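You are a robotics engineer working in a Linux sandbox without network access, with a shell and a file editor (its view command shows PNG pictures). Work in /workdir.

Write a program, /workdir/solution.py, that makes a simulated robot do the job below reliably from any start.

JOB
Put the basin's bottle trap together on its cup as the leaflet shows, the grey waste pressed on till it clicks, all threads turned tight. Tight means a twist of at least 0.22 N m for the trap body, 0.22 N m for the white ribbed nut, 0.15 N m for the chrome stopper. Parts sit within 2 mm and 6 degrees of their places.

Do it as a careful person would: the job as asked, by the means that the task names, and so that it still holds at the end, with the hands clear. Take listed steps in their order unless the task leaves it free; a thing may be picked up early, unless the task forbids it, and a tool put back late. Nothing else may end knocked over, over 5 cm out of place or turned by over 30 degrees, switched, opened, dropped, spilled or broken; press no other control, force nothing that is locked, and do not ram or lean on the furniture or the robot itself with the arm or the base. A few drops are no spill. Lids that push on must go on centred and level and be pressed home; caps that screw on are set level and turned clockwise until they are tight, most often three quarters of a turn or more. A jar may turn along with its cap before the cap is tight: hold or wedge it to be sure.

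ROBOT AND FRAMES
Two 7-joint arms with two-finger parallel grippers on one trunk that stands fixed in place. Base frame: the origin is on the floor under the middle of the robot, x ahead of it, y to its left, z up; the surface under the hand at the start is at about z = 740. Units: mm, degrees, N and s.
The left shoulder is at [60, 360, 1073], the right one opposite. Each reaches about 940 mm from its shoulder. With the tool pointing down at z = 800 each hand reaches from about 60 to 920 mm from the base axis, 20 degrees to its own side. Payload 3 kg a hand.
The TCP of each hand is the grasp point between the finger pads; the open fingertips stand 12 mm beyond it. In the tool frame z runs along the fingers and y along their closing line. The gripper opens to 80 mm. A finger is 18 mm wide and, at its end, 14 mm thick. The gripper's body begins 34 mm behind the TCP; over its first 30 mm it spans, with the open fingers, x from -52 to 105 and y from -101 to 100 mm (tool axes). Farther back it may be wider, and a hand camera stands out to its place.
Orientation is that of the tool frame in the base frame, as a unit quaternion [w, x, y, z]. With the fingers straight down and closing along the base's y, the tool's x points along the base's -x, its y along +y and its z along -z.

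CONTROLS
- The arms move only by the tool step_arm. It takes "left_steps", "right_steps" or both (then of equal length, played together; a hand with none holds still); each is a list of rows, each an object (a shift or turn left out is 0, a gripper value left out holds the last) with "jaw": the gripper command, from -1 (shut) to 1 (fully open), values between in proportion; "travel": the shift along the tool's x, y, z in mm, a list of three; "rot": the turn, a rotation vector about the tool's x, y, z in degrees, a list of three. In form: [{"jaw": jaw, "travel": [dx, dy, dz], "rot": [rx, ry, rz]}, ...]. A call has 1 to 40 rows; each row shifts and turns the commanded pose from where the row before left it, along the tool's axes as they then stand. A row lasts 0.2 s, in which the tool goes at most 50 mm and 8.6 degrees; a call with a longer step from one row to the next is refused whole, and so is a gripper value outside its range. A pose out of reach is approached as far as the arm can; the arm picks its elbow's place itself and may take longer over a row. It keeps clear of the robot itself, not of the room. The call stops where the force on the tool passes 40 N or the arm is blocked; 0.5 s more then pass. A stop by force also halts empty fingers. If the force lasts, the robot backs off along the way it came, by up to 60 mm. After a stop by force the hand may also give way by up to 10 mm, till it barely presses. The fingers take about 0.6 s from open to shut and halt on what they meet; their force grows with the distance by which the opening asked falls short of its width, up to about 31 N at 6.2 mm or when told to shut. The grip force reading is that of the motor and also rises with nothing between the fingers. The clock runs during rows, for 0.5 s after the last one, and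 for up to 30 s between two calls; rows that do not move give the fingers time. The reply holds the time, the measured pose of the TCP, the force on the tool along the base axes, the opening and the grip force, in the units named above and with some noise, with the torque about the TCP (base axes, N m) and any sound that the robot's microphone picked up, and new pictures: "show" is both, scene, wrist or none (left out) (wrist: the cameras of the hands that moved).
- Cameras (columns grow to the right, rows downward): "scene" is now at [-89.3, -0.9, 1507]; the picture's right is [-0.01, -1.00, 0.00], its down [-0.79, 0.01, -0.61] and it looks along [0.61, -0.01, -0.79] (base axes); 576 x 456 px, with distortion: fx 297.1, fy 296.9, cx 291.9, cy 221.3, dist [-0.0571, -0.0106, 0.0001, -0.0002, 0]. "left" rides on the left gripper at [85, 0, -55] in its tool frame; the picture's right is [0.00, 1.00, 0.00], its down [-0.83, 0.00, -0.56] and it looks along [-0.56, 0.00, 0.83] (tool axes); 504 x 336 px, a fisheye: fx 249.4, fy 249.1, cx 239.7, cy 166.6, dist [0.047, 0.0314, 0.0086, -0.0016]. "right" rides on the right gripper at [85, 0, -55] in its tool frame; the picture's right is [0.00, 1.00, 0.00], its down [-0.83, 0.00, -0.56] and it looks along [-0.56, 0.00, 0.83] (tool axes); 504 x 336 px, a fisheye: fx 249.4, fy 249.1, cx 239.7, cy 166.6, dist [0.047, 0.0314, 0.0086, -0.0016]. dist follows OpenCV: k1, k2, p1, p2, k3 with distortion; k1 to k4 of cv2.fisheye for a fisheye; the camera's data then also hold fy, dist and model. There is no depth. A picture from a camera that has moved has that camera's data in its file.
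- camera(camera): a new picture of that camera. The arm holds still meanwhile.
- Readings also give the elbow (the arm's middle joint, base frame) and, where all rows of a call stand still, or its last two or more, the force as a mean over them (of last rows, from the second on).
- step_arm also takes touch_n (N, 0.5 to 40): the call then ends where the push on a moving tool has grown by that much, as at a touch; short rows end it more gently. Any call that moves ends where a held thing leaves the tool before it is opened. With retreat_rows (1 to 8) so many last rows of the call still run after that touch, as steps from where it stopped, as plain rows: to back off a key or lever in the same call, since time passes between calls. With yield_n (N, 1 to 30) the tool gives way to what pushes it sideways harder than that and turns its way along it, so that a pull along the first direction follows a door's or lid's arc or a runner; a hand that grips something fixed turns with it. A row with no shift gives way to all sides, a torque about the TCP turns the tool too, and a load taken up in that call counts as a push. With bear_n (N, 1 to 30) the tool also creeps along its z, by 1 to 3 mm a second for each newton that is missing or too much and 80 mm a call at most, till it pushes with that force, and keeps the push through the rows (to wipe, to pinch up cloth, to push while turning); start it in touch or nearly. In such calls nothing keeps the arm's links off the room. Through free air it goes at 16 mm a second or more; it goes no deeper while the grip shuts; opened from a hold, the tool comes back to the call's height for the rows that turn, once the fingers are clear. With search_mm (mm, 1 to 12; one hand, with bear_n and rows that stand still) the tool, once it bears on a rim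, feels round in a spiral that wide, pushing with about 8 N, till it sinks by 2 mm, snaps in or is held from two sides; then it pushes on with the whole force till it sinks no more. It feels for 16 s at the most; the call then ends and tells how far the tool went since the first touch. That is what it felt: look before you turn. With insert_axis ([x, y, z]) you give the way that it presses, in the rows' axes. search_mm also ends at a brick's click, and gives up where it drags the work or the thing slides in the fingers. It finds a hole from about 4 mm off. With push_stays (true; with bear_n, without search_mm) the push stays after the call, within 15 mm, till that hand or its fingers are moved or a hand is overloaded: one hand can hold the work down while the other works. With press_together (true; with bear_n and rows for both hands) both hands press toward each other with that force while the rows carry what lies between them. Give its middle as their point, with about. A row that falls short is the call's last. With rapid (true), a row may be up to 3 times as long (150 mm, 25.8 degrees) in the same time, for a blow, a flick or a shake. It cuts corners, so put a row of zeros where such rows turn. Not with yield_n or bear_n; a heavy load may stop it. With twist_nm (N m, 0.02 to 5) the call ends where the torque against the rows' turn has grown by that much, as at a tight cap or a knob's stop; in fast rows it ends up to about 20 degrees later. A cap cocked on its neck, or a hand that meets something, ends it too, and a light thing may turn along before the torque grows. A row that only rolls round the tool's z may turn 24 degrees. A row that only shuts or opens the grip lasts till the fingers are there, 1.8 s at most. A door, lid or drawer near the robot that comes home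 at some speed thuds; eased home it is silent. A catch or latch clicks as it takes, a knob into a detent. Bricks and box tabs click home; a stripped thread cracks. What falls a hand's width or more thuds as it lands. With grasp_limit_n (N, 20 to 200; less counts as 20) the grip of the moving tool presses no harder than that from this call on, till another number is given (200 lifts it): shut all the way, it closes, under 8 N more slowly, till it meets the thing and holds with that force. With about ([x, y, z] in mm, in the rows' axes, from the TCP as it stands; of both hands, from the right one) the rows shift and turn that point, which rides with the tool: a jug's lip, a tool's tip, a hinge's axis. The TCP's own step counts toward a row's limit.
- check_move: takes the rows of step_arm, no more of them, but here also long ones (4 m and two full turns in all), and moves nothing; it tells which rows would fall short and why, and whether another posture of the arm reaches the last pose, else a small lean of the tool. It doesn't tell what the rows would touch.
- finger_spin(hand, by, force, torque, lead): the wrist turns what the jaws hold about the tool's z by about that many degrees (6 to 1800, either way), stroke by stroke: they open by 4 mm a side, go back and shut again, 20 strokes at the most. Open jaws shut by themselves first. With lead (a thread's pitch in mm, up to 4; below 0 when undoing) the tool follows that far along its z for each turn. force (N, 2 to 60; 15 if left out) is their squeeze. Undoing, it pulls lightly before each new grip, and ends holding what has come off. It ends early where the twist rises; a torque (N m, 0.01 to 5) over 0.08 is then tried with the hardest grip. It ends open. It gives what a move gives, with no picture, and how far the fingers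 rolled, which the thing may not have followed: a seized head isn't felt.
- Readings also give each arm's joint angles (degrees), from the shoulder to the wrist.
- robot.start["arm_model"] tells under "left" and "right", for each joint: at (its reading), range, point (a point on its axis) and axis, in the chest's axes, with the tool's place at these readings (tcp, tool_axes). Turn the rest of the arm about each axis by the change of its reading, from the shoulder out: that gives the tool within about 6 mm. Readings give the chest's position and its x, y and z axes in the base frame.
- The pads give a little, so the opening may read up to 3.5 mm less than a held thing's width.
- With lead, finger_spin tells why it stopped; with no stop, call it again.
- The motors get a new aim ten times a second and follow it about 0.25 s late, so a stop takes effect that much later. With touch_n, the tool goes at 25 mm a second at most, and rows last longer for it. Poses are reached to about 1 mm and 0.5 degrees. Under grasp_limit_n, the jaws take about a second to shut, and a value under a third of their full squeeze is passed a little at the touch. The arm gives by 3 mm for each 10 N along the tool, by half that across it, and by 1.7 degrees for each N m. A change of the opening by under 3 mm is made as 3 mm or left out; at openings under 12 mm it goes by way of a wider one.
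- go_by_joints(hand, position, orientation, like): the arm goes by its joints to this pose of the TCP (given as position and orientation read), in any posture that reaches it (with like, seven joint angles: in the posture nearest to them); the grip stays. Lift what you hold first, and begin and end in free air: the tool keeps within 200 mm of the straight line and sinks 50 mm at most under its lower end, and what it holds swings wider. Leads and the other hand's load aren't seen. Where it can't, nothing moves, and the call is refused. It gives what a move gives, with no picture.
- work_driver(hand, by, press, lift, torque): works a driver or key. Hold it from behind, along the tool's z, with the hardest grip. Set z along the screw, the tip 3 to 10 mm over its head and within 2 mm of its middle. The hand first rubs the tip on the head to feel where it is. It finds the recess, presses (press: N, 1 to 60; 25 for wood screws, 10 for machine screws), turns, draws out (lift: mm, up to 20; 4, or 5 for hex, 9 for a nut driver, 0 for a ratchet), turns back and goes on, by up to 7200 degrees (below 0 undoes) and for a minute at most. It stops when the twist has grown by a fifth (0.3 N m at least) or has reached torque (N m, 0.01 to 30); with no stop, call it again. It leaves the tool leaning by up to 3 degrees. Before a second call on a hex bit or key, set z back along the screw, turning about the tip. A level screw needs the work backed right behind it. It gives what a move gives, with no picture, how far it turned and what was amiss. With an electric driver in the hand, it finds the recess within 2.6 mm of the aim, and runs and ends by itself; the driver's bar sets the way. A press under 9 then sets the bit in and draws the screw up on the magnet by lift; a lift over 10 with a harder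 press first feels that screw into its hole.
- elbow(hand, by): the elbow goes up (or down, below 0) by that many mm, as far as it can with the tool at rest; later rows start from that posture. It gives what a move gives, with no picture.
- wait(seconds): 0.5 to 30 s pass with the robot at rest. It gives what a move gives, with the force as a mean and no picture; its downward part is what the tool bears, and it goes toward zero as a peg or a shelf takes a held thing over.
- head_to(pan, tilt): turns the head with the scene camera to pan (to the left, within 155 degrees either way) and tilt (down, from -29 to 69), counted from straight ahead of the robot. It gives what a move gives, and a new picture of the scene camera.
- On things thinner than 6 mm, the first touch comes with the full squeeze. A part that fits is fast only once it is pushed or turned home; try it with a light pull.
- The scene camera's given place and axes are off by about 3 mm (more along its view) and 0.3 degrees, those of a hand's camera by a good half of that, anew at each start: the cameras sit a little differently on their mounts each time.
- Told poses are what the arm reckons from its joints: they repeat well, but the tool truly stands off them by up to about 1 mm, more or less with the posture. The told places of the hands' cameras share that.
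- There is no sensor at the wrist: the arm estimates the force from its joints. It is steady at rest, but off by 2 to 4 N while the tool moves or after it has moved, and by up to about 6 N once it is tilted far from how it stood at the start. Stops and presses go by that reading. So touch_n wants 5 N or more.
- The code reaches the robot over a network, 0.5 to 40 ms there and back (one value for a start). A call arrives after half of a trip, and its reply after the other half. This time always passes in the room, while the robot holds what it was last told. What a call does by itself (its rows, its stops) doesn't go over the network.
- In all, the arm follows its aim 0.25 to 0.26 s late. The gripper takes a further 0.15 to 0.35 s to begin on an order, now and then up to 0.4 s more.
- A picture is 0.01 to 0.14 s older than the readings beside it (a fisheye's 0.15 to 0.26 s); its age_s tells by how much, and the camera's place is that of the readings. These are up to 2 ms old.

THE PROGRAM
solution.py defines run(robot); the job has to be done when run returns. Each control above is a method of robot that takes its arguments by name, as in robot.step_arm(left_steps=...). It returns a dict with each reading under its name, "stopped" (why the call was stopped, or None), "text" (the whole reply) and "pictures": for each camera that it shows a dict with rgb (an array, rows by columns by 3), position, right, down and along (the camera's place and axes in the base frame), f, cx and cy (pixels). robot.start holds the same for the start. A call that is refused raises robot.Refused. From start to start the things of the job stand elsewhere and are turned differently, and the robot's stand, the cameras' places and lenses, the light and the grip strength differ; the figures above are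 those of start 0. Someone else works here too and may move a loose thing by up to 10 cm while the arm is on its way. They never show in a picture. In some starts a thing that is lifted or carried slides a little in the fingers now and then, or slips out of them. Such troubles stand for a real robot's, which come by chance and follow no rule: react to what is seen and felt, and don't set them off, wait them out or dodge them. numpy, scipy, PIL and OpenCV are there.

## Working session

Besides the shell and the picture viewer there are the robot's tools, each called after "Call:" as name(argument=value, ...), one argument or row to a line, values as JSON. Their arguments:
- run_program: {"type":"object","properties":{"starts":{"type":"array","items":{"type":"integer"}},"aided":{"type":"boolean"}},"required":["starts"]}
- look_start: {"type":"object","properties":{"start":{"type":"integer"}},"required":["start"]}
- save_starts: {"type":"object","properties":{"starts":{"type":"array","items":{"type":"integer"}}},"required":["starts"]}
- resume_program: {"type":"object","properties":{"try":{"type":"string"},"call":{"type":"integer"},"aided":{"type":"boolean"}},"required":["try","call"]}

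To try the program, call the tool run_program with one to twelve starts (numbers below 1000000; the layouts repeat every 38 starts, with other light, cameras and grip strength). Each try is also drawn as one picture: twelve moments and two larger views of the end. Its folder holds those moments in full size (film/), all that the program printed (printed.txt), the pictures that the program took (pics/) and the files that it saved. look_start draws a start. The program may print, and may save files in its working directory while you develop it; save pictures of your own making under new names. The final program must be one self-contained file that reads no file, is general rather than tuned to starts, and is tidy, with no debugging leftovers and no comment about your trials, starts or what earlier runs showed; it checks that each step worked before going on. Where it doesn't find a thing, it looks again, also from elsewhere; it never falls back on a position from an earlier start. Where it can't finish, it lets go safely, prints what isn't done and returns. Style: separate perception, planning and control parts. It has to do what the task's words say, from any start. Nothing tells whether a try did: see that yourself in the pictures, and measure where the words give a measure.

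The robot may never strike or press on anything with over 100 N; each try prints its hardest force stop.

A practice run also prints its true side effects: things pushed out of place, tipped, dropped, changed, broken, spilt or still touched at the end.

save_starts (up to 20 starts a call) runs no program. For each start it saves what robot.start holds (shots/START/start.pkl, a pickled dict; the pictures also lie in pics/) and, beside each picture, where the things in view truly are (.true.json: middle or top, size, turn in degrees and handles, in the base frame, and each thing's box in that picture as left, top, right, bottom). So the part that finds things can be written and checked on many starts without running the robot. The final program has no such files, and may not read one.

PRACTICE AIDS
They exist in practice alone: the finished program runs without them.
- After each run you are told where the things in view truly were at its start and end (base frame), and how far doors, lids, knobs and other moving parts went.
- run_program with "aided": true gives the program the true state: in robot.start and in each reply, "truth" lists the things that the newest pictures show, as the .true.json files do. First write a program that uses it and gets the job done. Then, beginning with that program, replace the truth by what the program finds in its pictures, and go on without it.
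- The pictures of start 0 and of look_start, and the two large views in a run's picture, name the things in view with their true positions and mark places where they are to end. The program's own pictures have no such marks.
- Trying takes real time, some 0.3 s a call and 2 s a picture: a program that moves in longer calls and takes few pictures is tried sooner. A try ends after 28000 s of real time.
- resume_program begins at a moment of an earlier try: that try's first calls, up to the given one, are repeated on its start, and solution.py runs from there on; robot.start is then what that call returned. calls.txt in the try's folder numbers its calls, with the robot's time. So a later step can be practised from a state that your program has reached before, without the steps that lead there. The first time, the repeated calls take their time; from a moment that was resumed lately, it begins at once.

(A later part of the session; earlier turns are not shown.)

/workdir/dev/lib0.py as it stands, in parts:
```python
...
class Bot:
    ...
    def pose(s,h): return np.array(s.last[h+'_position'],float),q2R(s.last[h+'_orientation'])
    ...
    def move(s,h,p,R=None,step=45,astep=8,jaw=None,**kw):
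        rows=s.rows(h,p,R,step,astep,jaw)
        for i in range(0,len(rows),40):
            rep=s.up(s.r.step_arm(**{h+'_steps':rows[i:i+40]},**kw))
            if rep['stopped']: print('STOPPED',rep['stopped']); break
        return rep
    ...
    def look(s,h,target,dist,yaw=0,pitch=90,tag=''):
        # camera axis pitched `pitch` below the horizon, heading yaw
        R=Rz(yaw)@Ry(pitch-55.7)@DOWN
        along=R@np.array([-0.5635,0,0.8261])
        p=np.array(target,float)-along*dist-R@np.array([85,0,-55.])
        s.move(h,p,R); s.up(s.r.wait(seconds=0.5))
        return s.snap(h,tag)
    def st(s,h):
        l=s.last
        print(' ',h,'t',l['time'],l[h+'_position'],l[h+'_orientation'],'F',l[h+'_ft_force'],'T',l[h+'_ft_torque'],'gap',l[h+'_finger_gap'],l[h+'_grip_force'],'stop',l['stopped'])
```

Call:
run_program(
  starts=[0],
  aided=true,
)

```text
start 0: the program crashed; ended at 6 s after 5 calls; force stops 0; side effects: none; picture: runs/004_start0/film.png
truly, at the start (base frame, mm): trap cup middle [539.0, -2.0, 776.0], turned -110.0 degrees; red seal middle [440.0, 163.0, 760.0], turned -84.0 degrees; chrome pipe middle [354.0, 48.0, 786.0], turned 3.0 degrees; blue washer middle [464.0, -305.0, 754.0], turned 38.0 degrees; black gasket middle [619.0, -231.0, 761.0], turned -84.0 degrees; chrome strainer middle [579.0, 98.0, 756.0], turned 99.0 degrees; trap body middle [421.0, 367.0, 767.0], turned 9.0 degrees; white ribbed nut middle [466.0, 247.0, 761.0], turned -176.0 degrees; grey waste middle [638.0, -52.0, 775.0], turned -110.0 degrees; chrome stopper middle [529.0, -144.0, 762.0], turned 76.0 degrees; trap leaflet middle [854.0, -34.0, 873.0], turned -85.0 degrees; trap parts board middle [524.0, 21.0, 749.0], turned -84.0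 degrees
truly, at the end (base frame, mm): trap cup middle [539.0, -2.0, 776.0], turned -110.0 degrees; red seal middle [440.0, 163.0, 760.0], turned -84.0 degrees; chrome pipe middle [354.0, 48.0, 786.0], turned 3.0 degrees; blue washer middle [464.0, -305.0, 754.0], turned 38.0 degrees; black gasket middle [619.0, -231.0, 761.0], turned -84.0 degrees; chrome strainer middle [579.0, 98.0, 756.0], turned 99.0 degrees; trap body middle [421.0, 367.0, 767.0], turned 9.0 degrees; white ribbed nut middle [466.0, 247.0, 761.0], turned -176.0 degrees; grey waste middle [638.0, -52.0, 775.0], turned -110.0 degrees; chrome stopper middle [529.0, -144.0, 762.0], turned 76.0 degrees; trap leaflet middle [854.0, -34.0, 873.0], turned -85.0 degrees; trap parts board middle [524.0, 21.0, 749.0], turned -84.0 degrees
: [539.0, -2.0, 776.0], 'size': [54.0, 54.0, 52.0], 'yaw': -110.0, 'tilt': 0, 'foot_top_z': [750.0, 802.0]}, {'name': 'red seal', 'centre': [440.0, 163.0, 760.0], 'size': [54.0, 54.0, 5.0], 'yaw': -84.0, 'tilt': 0, 'foot_top_z': [758.0, 763.0]}, {'name': 'chrome pipe', 'centre': [354.0, 48.0, 786.0], 'size': [31.0, 31.0, 92.0], 'yaw': 3.0, 'tilt': 0, 'foot_top_z': [740.0, 832.0]}, {'name': 'blue washer', 'centre': [464.0, -305.0, 754.0], 'size': [40.0, 40.0, 9.0], 'yaw': 38.0, 'tilt': 0, 'foot_top_z': [750.0, 759.0]}, {'name': 'black gasket', 'centre': [619.0, -231.0, 761.0], 'size': [55.0, 55.0, 6.0], 'yaw': -84.0, 'tilt': 0, 'foot_top_z': [758.0, 764.0]}, {'name': 'chrome strainer', 'centre': [579.0, 98.0, 756.0], 'size': [54.0, 54.0, 12.0], 'yaw': 99.0, 'tilt': 0, 'foot_top_z': [750.0, 762.0]}, {'name': 'trap body', 'centre': [421.0, 367.0, 767.0], 'size': [85.0, 55.0, 84.0], 'yaw': 9.0, 'tilt': 88, 'foot_top_z': [732.0, 803.0]}, {'name': 'white ribbed nut', 'centre':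 [466.0, 247.0, 761.0], 'size': [50.0, 50.0, 22.0], 'yaw': -176.0, 'tilt': 0, 'foot_top_z': [750.0, 772.0]}, {'name': 'grey waste', 'centre': [638.0, -52.0, 775.0], 'size': [55.0, 55.0, 50.0], 'yaw': -110.0, 'tilt': 0, 'foot_top_z': [750.0, 800.0]}, {'name': 'chrome stopper', 'centre': [529.0, -144.0, 762.0], 'size': [37.0, 37.0, 24.0], 'yaw': 76.0, 'tilt': 0, 'foot_top_z': [750.0, 774.0]}, {'name': 'trap leaflet', 'centre': [854.0, -34.0, 873.0], 'size': [420.0, 193.0, 265.0], 'yaw': -85.0, 'tilt': 0, 'foot_top_z': [740.0, 1005.0]}, {'name': 'trap parts board', 'centre': [524.0, 21.0, 749.0], 'size': [660.0, 280.0, 18.0], 'yaw': -84.0, 'tilt': 0, 'foot_top_z': [740.0, 758.0]}]
{'name': 'trap leaflet', 'centre': [854.0, -34.0, 873.0], 'size': [420.0, 193.0, 265.0], 'yaw': -85.0, 'tilt': 0, 'foot_top_z': [740.0, 1005.0]}
Traceback (most recent call last):
  File "solution.py", line 65, in run
    b.look('right',c,330,yaw=5,pitch=30,tag='leaf'); b.st('right')
                                                     ~~~~^^^^^^^^^
  File "solution.py", line 57, in st
    print(' ',h,'t',l['time'],l[h+'_position'],l[h+'_orientation'],'F',l[h+'_ft_force'],'T',l[h+'_ft_torque'],'gap',l[h+'_finger_gap'],l[h+'_grip_force'],'stop',l['stopped'])
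                    ~^^^^^^^^
KeyError: 'time'
```

Call:
run_program(
  starts=[0],
  aided=true,
)

```text
start 0: the program ran to its end; ended at 19 s after 23 calls; force stops 0; side effects: none; picture: runs/005_start0/film.png
truly, at the start (base frame, mm): trap cup middle [539.0, -2.0, 776.0], turned -110.0 degrees; red seal middle [440.0, 163.0, 760.0], turned -84.0 degrees; chrome pipe middle [354.0, 48.0, 786.0], turned 3.0 degrees; blue washer middle [464.0, -305.0, 754.0], turned 38.0 degrees; black gasket middle [619.0, -231.0, 761.0], turned -84.0 degrees; chrome strainer middle [579.0, 98.0, 756.0], turned 99.0 degrees; trap body middle [421.0, 367.0, 767.0], turned 9.0 degrees; white ribbed nut middle [466.0, 247.0, 761.0], turned -176.0 degrees; grey waste middle [638.0, -52.0, 775.0], turned -110.0 degrees; chrome stopper middle [529.0, -144.0, 762.0], turned 76.0 degrees; trap leaflet middle [854.0, -34.0, 873.0], turned -85.0 degrees; trap parts board middle [524.0, 21.0, 749.0], turned -84.0 degrees
truly, at the end (base frame, mm): trap cup middle [539.0, -2.0, 776.0], turned -110.0 degrees; red seal middle [440.0, 163.0, 760.0], turned -84.0 degrees; chrome pipe middle [354.0, 48.0, 786.0], turned 3.0 degrees; blue washer middle [464.0, -305.0, 754.0], turned 38.0 degrees; black gasket middle [619.0, -231.0, 761.0], turned -84.0 degrees; chrome strainer middle [579.0, 98.0, 756.0], turned 99.0 degrees; trap body middle [421.0, 367.0, 767.0], turned 9.0 degrees; white ribbed nut middle [466.0, 247.0, 761.0], turned -176.0 degrees; grey waste middle [638.0, -52.0, 775.0], turned -110.0 degrees; chrome stopper middle [529.0, -144.0, 762.0], turned 76.0 degrees; trap leaflet middle [854.0, -34.0, 873.0], turned -85.0 degrees; trap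 parts board middle [524.0, 21.0, 749.0], turned -84.0 degrees
{'name': 'trap leaflet', 'centre': [854.0, -34.0, 873.0], 'size': [420.0, 193.0, 265.0], 'yaw': -85.0, 'tilt': 0, 'foot_top_z': [740.0, 1005.0]}
  right t 5.7 [669.5, -50.3, 1025.3] [0.221, -0.044, 0.974, 0.011] F [-0.5, 1.4, -0.7] T [-0.15, -0.22, -0.23] gap 80.1 0.1 stop None
taken
  right t 8.2 [835.0, -166.6, 999.3] [0.264, -0.039, 0.964, 0.011] F [-0.2, 0.8, -0.3] T [-0.19, -0.08, -0.16] gap 80.1 0.1 stop None
  right t 10.4 [802.2, -168.7, 889.2] [0.265, -0.044, 0.963, 0.008] F [-0.4, 1.0, 1.1] T [-0.16, -0.05, -0.21] gap 80.1 0.1 stop None
  right t 12.7 [823.6, -37.4, 998.8] [0.265, -0.043, 0.963, 0.014] F [-0.7, 0.9, -0.9] T [-0.21, -0.21, -0.17] gap 80.1 0.0 stop None
  right t 14.8 [790.6, -40.0, 889.5] [0.265, -0.043, 0.963, 0.014] F [0.2, 1.2, 0.5] T [-0.2, -0.07, -0.09] gap 80.1 0.2 stop None
  right t 17.2 [813.1, 93.8, 997.9] [0.265, -0.043, 0.963, 0.009] F [0.4, 1.1, -1.2] T [-0.11, -0.11, -0.34] gap 80.1 0.1 stop None
  right t 19.4 [779.5, 90.1, 888.8] [0.264, -0.039, 0.964, 0.011] F [-0.4, 1.7, -1.1] T [-0.24, -0.1, -0.18] gap 80.1 0.1 stop None
```

```bash
cd /workdir; cat > dev/mont.py <<'E'
import sys,cv2,numpy as np
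# mont.py out cols scale rot files...
out,cols,sc,rot=sys.argv[1],int(sys.argv[2]),float(sys.argv[3]),int(sys.argv[4])
ims=[]
for f in sys.argv[5:]:
    im=cv2.imread(f)
    if rot and 'scene' not in f: im=im[::-1,::-1]
    im=cv2.resize(im,None,fx=sc,fy=sc,interpolation=cv2.INTER_CUBIC)
    cv2.putText(im,f.split('/')[-1][:-4],(3,12),0,0.45,(0,255,255),1)
    ims.append(im)
h=max(i.shape[0] for i in ims);w=max(i.shape[1] for i in ims)
rows=(len(ims)+cols-1)//cols
M=np.zeros((rows*h,cols*w,3),np.uint8)
for k,i in enumerate(ims): M[k//cols*h:k//cols*h+i.shape[0],k%cols*w:k%cols*w+i.shape[1]]=i
cv2.imwrite(out,M)
E
python3 dev/mont.py v.png 1 2.5 1 runs/005_start0/my_01*.png; python3 dev/mont.py v2.png 2 1.8 1 runs/005_start0/my_0{6,4,7,5}*.png;python3 dev/mont.py v3.png 2 1.8 1 runs/005_start0/my_0{2,3}*.png
```

```text
(no output)
```

View /workdir/v.png

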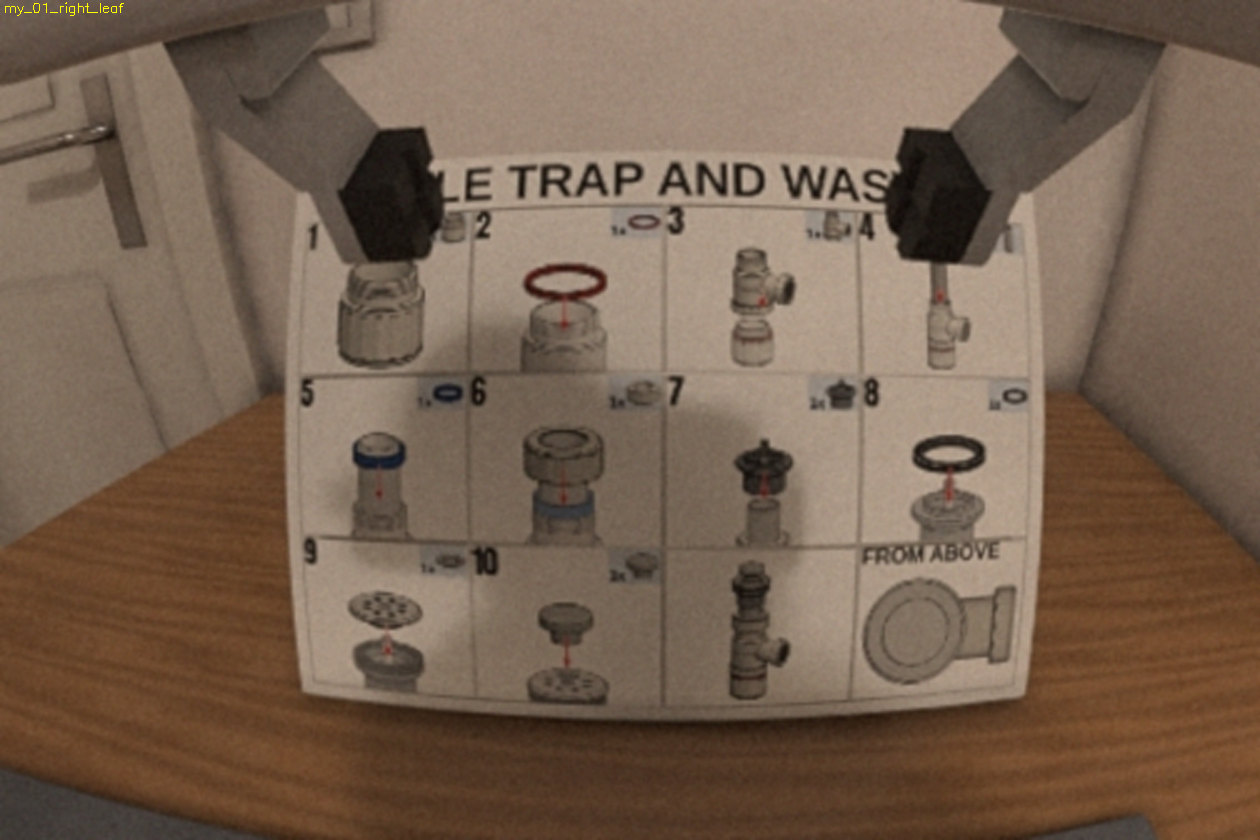

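View /workdir/v2.png

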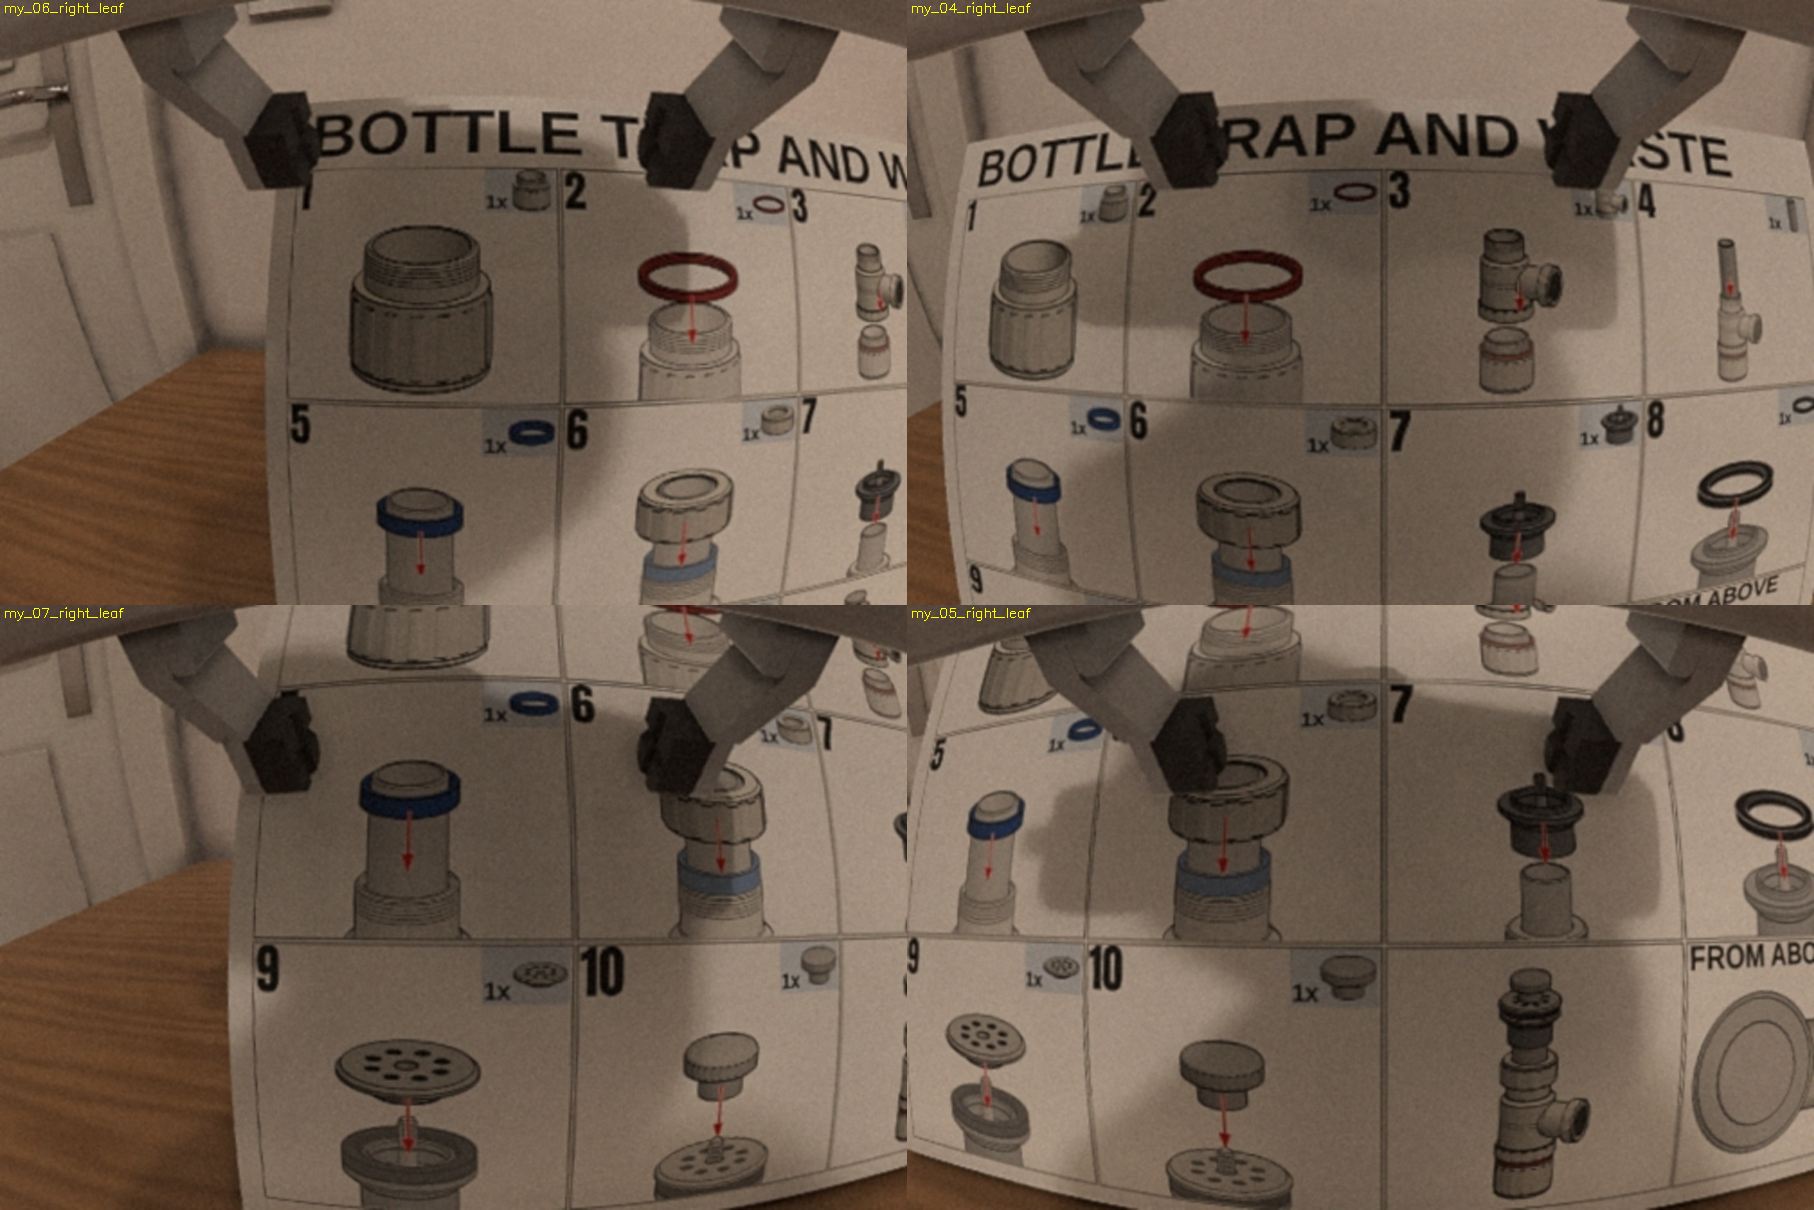

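View /workdir/v3.png

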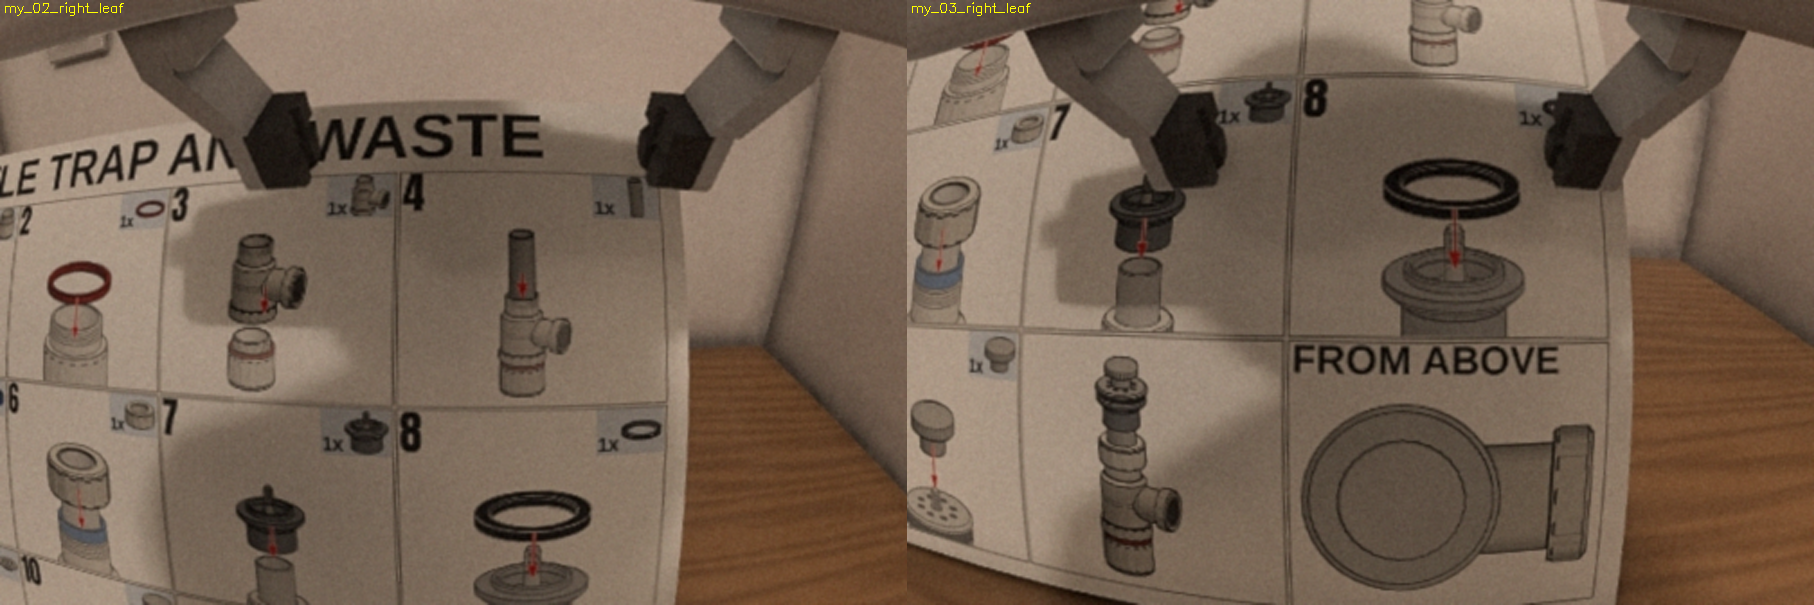

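```bash
cd /workdir; cat > dev/e2.py <<'E'
def run(robot):
    b=Bot(robot)
    T=dict(b.truth)
    b.move('right',[450,-450,1100])
    def views(h,n):
        c=np.array(T[n]['centre']); top=T[n]['foot_top_z'][1]
        for yaw,pitch,d in ((0,89,150),(-40,60,170),(40,60,170),(0,40,200)):
            p,R=b.pose(h); b.move(h,[p[0],p[1],max(p[2],880)])
            if pitch==89: d=200
            b.look(h,c,d+(top-c[2]),yaw=yaw,pitch=pitch,tag=n.split()[-1]); b.st(h)
    for n in ['trap body','white ribbed nut','red seal','chrome strainer','trap cup']:
        views('left',n)
    b.move('left',[450,450,1100])
    for n in ['chrome pipe','blue washer','black gasket','chrome stopper','grey waste']:
        views('right',n)
E
cat dev/lib0.py dev/e2.py > solution.py
```

```text
(no output)
```

Call:
run_program(
  starts=[0],
  aided=true,
)

```text
start 0: the program ran to its end; ended at 165 s after 162 calls; force stops 0; side effects: none; picture: runs/006_start0/film.png
truly, at the start (base frame, mm): trap cup middle [539.0, -2.0, 776.0], turned -110.0 degrees; red seal middle [440.0, 163.0, 760.0], turned -84.0 degrees; chrome pipe middle [354.0, 48.0, 786.0], turned 3.0 degrees; blue washer middle [464.0, -305.0, 754.0], turned 38.0 degrees; black gasket middle [619.0, -231.0, 761.0], turned -84.0 degrees; chrome strainer middle [579.0, 98.0, 756.0], turned 99.0 degrees; trap body middle [421.0, 367.0, 767.0], turned 9.0 degrees; white ribbed nut middle [466.0, 247.0, 761.0], turned -176.0 degrees; grey waste middle [638.0, -52.0, 775.0], turned -110.0 degrees; chrome stopper middle [529.0, -144.0, 762.0], turned 76.0 degrees; trap leaflet middle [854.0, -34.0, 873.0], turned -85.0 degrees; trap parts board middle [524.0, 21.0, 749.0], turned -84.0 degrees
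truly, at the end (base frame, mm): trap cup middle [539.0, -2.0, 776.0], turned -110.0 degrees; red seal middle [440.0, 163.0, 760.0], turned -84.0 degrees; chrome pipe middle [354.0, 48.0, 786.0], turned 3.0 degrees; blue washer middle [464.0, -305.0, 754.0], turned 38.0 degrees; black gasket middle [619.0, -231.0, 761.0], turned -84.0 degrees; chrome strainer middle [579.0, 98.0, 756.0], turned 99.0 degrees; trap body middle [421.0, 367.0, 767.0], turned 9.0 degrees; white ribbed nut middle [466.0, 247.0, 761.0], turned -176.0 degrees; grey waste middle [638.0, -52.0, 775.0], turned -110.0 degrees; chrome stopper middle [529.0, -144.0, 762.0], turned 76.0 degrees; trap parts board middle [524.0, 21.0, 749.0], turned -84.0 degrees; trap leaflet middle [854.0, -34.0, 873.0], turned -85.0 degrees
] [-0.035, 0.34, 0.94, 0.015] F [0.8, 1.9, 0.0] T [-0.27, 0.11, -0.07] gap 80.1 0.0 stop None
  right t 97.5 [332.7, 30.0, 912.0] [-0.038, -0.341, 0.939, -0.016] F [0.2, 0.8, -1.5] T [-0.11, 0.01, 0.0] gap 80.1 0.1 stop None
  right t 101.0 [262.3, 48.4, 914.3] [0.138, 0.001, 0.99, 0.005] F [-0.6, 0.1, -1.1] T [0.0, -0.15, 0.0] gap 80.1 0.0 stop None
  right t 105.2 [501.6, -305.7, 867.6] [-0.286, 0.001, 0.958, -0.002] F [1.1, 1.1, -0.8] T [-0.17, 0.09, -0.07] gap 80.1 0.1 stop None
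  right t 109.0 [458.7, -300.0, 844.6] [-0.037, 0.342, 0.939, 0.013] F [-0.2, 1.3, -1.4] T [-0.22, -0.1, -0.02] gap 80.1 0.0 stop None
  right t 113.5 [459.7, -309.2, 844.4] [-0.033, -0.343, 0.939, -0.013] F [0.5, 1.4, -1.6] T [-0.23, 0.1, 0.04] gap 80.1 0.0 stop None
  right t 117.2 [403.9, -304.4, 856.3] [0.133, -0.001, 0.991, -0.002] F [-0.8, 1.6, -0.7] T [-0.19, -0.18, -0.1] gap 80.1 0.1 stop None
  right t 121.9 [657.3, -232.6, 872.2] [-0.285, 0.0, 0.959, 0.001] F [3.4, 1.9, -1.8] T [-0.38, 0.49, -0.05] gap 80.1 0.1 stop None
  right t 126.3 [614.1, -227.2, 850.4] [-0.038, 0.343, 0.938, 0.014] F [-0.2, 0.5, -1.7] T [-0.04, -0.05, -0.15] gap 80.1 0.0 stop None
  right t 130.7 [614.6, -233.9, 849.9] [-0.036, -0.341, 0.939, -0.013] F [0.5, 1.5, -1.1] T [-0.31, 0.04, -0.01] gap 80.1 0.1 stop None
  right t 134.2 [559.9, -230.6, 862.5] [0.134, -0.001, 0.991, 0.001] F [1.6, 1.3, -2.2] T [-0.31, -0.01, -0.09] gap 80.1 0.1 stop None
  right t 137.8 [565.9, -144.6, 881.6] [-0.285, 0.002, 0.959, 0.0] F [1.1, 0.1, -1.6] T [-0.19, 0.15, -0.13] gap 80.1 0.0 stop None
  right t 141.4 [521.3, -136.3, 858.8] [-0.036, 0.341, 0.939, 0.012] F [-0.9, -0.4, -0.6] T [0.03, -0.18, -0.07] gap 80.1 0.1 stop None
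  right t 145.7 [521.2, -150.1, 858.8] [-0.035, -0.339, 0.94, -0.011] F [-0.7, 0.6, -1.3] T [-0.13, -0.03, -0.01] gap 80.1 0.1 stop None
  right t 149.1 [463.5, -143.5, 868.3] [0.137, -0.001, 0.991, 0.001] F [-0.9, 0.0, 0.2] T [-0.09, -0.11, -0.09] gap 80.1 0.0 stop None
  right t 153.2 [674.8, -51.9, 907.9] [-0.285, 0.0, 0.959, -0.001] F [1.1, 1.1, -1.5] T [-0.26, 0.2, 0.01] gap 80.1 0.1 stop None
  right t 156.9 [625.3, -40.7, 882.9] [-0.036, 0.342, 0.939, 0.013] F [0.6, 1.3, -0.8] T [-0.22, 0.01, -0.08] gap 80.1 0.2 stop None
  right t 161.4 [625.2, -63.2, 882.6] [-0.036, -0.339, 0.94, -0.014] F [0.0, 0.2, -0.7] T [0.03, 0.08, -0.05] gap 80.1 0.1 stop None
  right t 164.8 [562.4, -51.9, 889.5] [0.135, -0.003, 0.991, 0.004] F [0.3, 1.5, -0.7] T [-0.27, 0.0, -0.12] gap 80.1 0.0 stop None
```

```bash
cd /workdir; cat > dev/crop.py <<'E'
import sys,cv2,numpy as np
# crop.py out cols half scale files...   (centre crops, turned upright, brightened)
out,cols,half,sc=sys.argv[1],int(sys.argv[2]),int(sys.argv[3]),float(sys.argv[4])
ims=[]
for f in sys.argv[5:]:
    im=cv2.imread(f)[167-half:167+half,240-half:240+half][::-1,::-1]
    im=(255*(im/255.)**0.65).astype(np.uint8)
    im=cv2.resize(im,None,fx=sc,fy=sc,interpolation=cv2.INTER_CUBIC)
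    cv2.putText(im,f.split('/')[-1][:-4],(3,12),0,0.45,(0,255,255),1)
    ims.append(im)
h=max(i.shape[0] for i in ims);w=max(i.shape[1] for i in ims)
rows=(len(ims)+cols-1)//cols
M=np.zeros((rows*h,cols*w,3),np.uint8)
for k,i in enumerate(ims): M[k//cols*h:k//cols*h+i.shape[0],k%cols*w:k%cols*w+i.shape[1]]=i
cv2.imwrite(out,M)
E
D=runs/006_start0; python3 dev/crop.py v.png 4 75 2.6 $D/my*body.png $D/my*cup.png $D/my*pipe.png; python3 dev/crop.py v2.png 4 65 3 $D/my*seal.png $D/my*gasket.png $D/my*waste.png;  python3 dev/crop.py v3.png 4 50 3.5 $D/my*nut.png $D/my*washer.png $D/my*strainer.png $D/my*stopper.png
```

```text
(no output)
```

View /workdir/v.png

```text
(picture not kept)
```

View /workdir/v2.png

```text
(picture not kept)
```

View /workdir/v3.png

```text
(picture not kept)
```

```bash
cd /workdir; ls runs dev; python3 - <<'E'
import cv2,numpy as np,pickle
ims=[]
for s in [2,5,6,8,16,19,22,26,32,33,35,37]:
    d=pickle.load(open(f'shots/{s}/start.pkl','rb'))
    im=d['pictures']['scene']['rgb'][:,:,::-1][70:330,90:490]
    im=cv2.resize(im,None,fx=1.4,fy=1.4,interpolation=cv2.INTER_CUBIC); cv2.putText(im,str(s),(5,20),0,0.7,(0,255,255),2); ims.append(im)
cv2.imwrite('v.png',np.vstack([np.hstack(ims[i:i+3]) for i in range(0,12,3)]))
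E
```

```text
dev:
crop.py
e1.py
e2.py
lib0.py
mont.py

runs:
002_start1
004_start0
005_start0
006_start0
```

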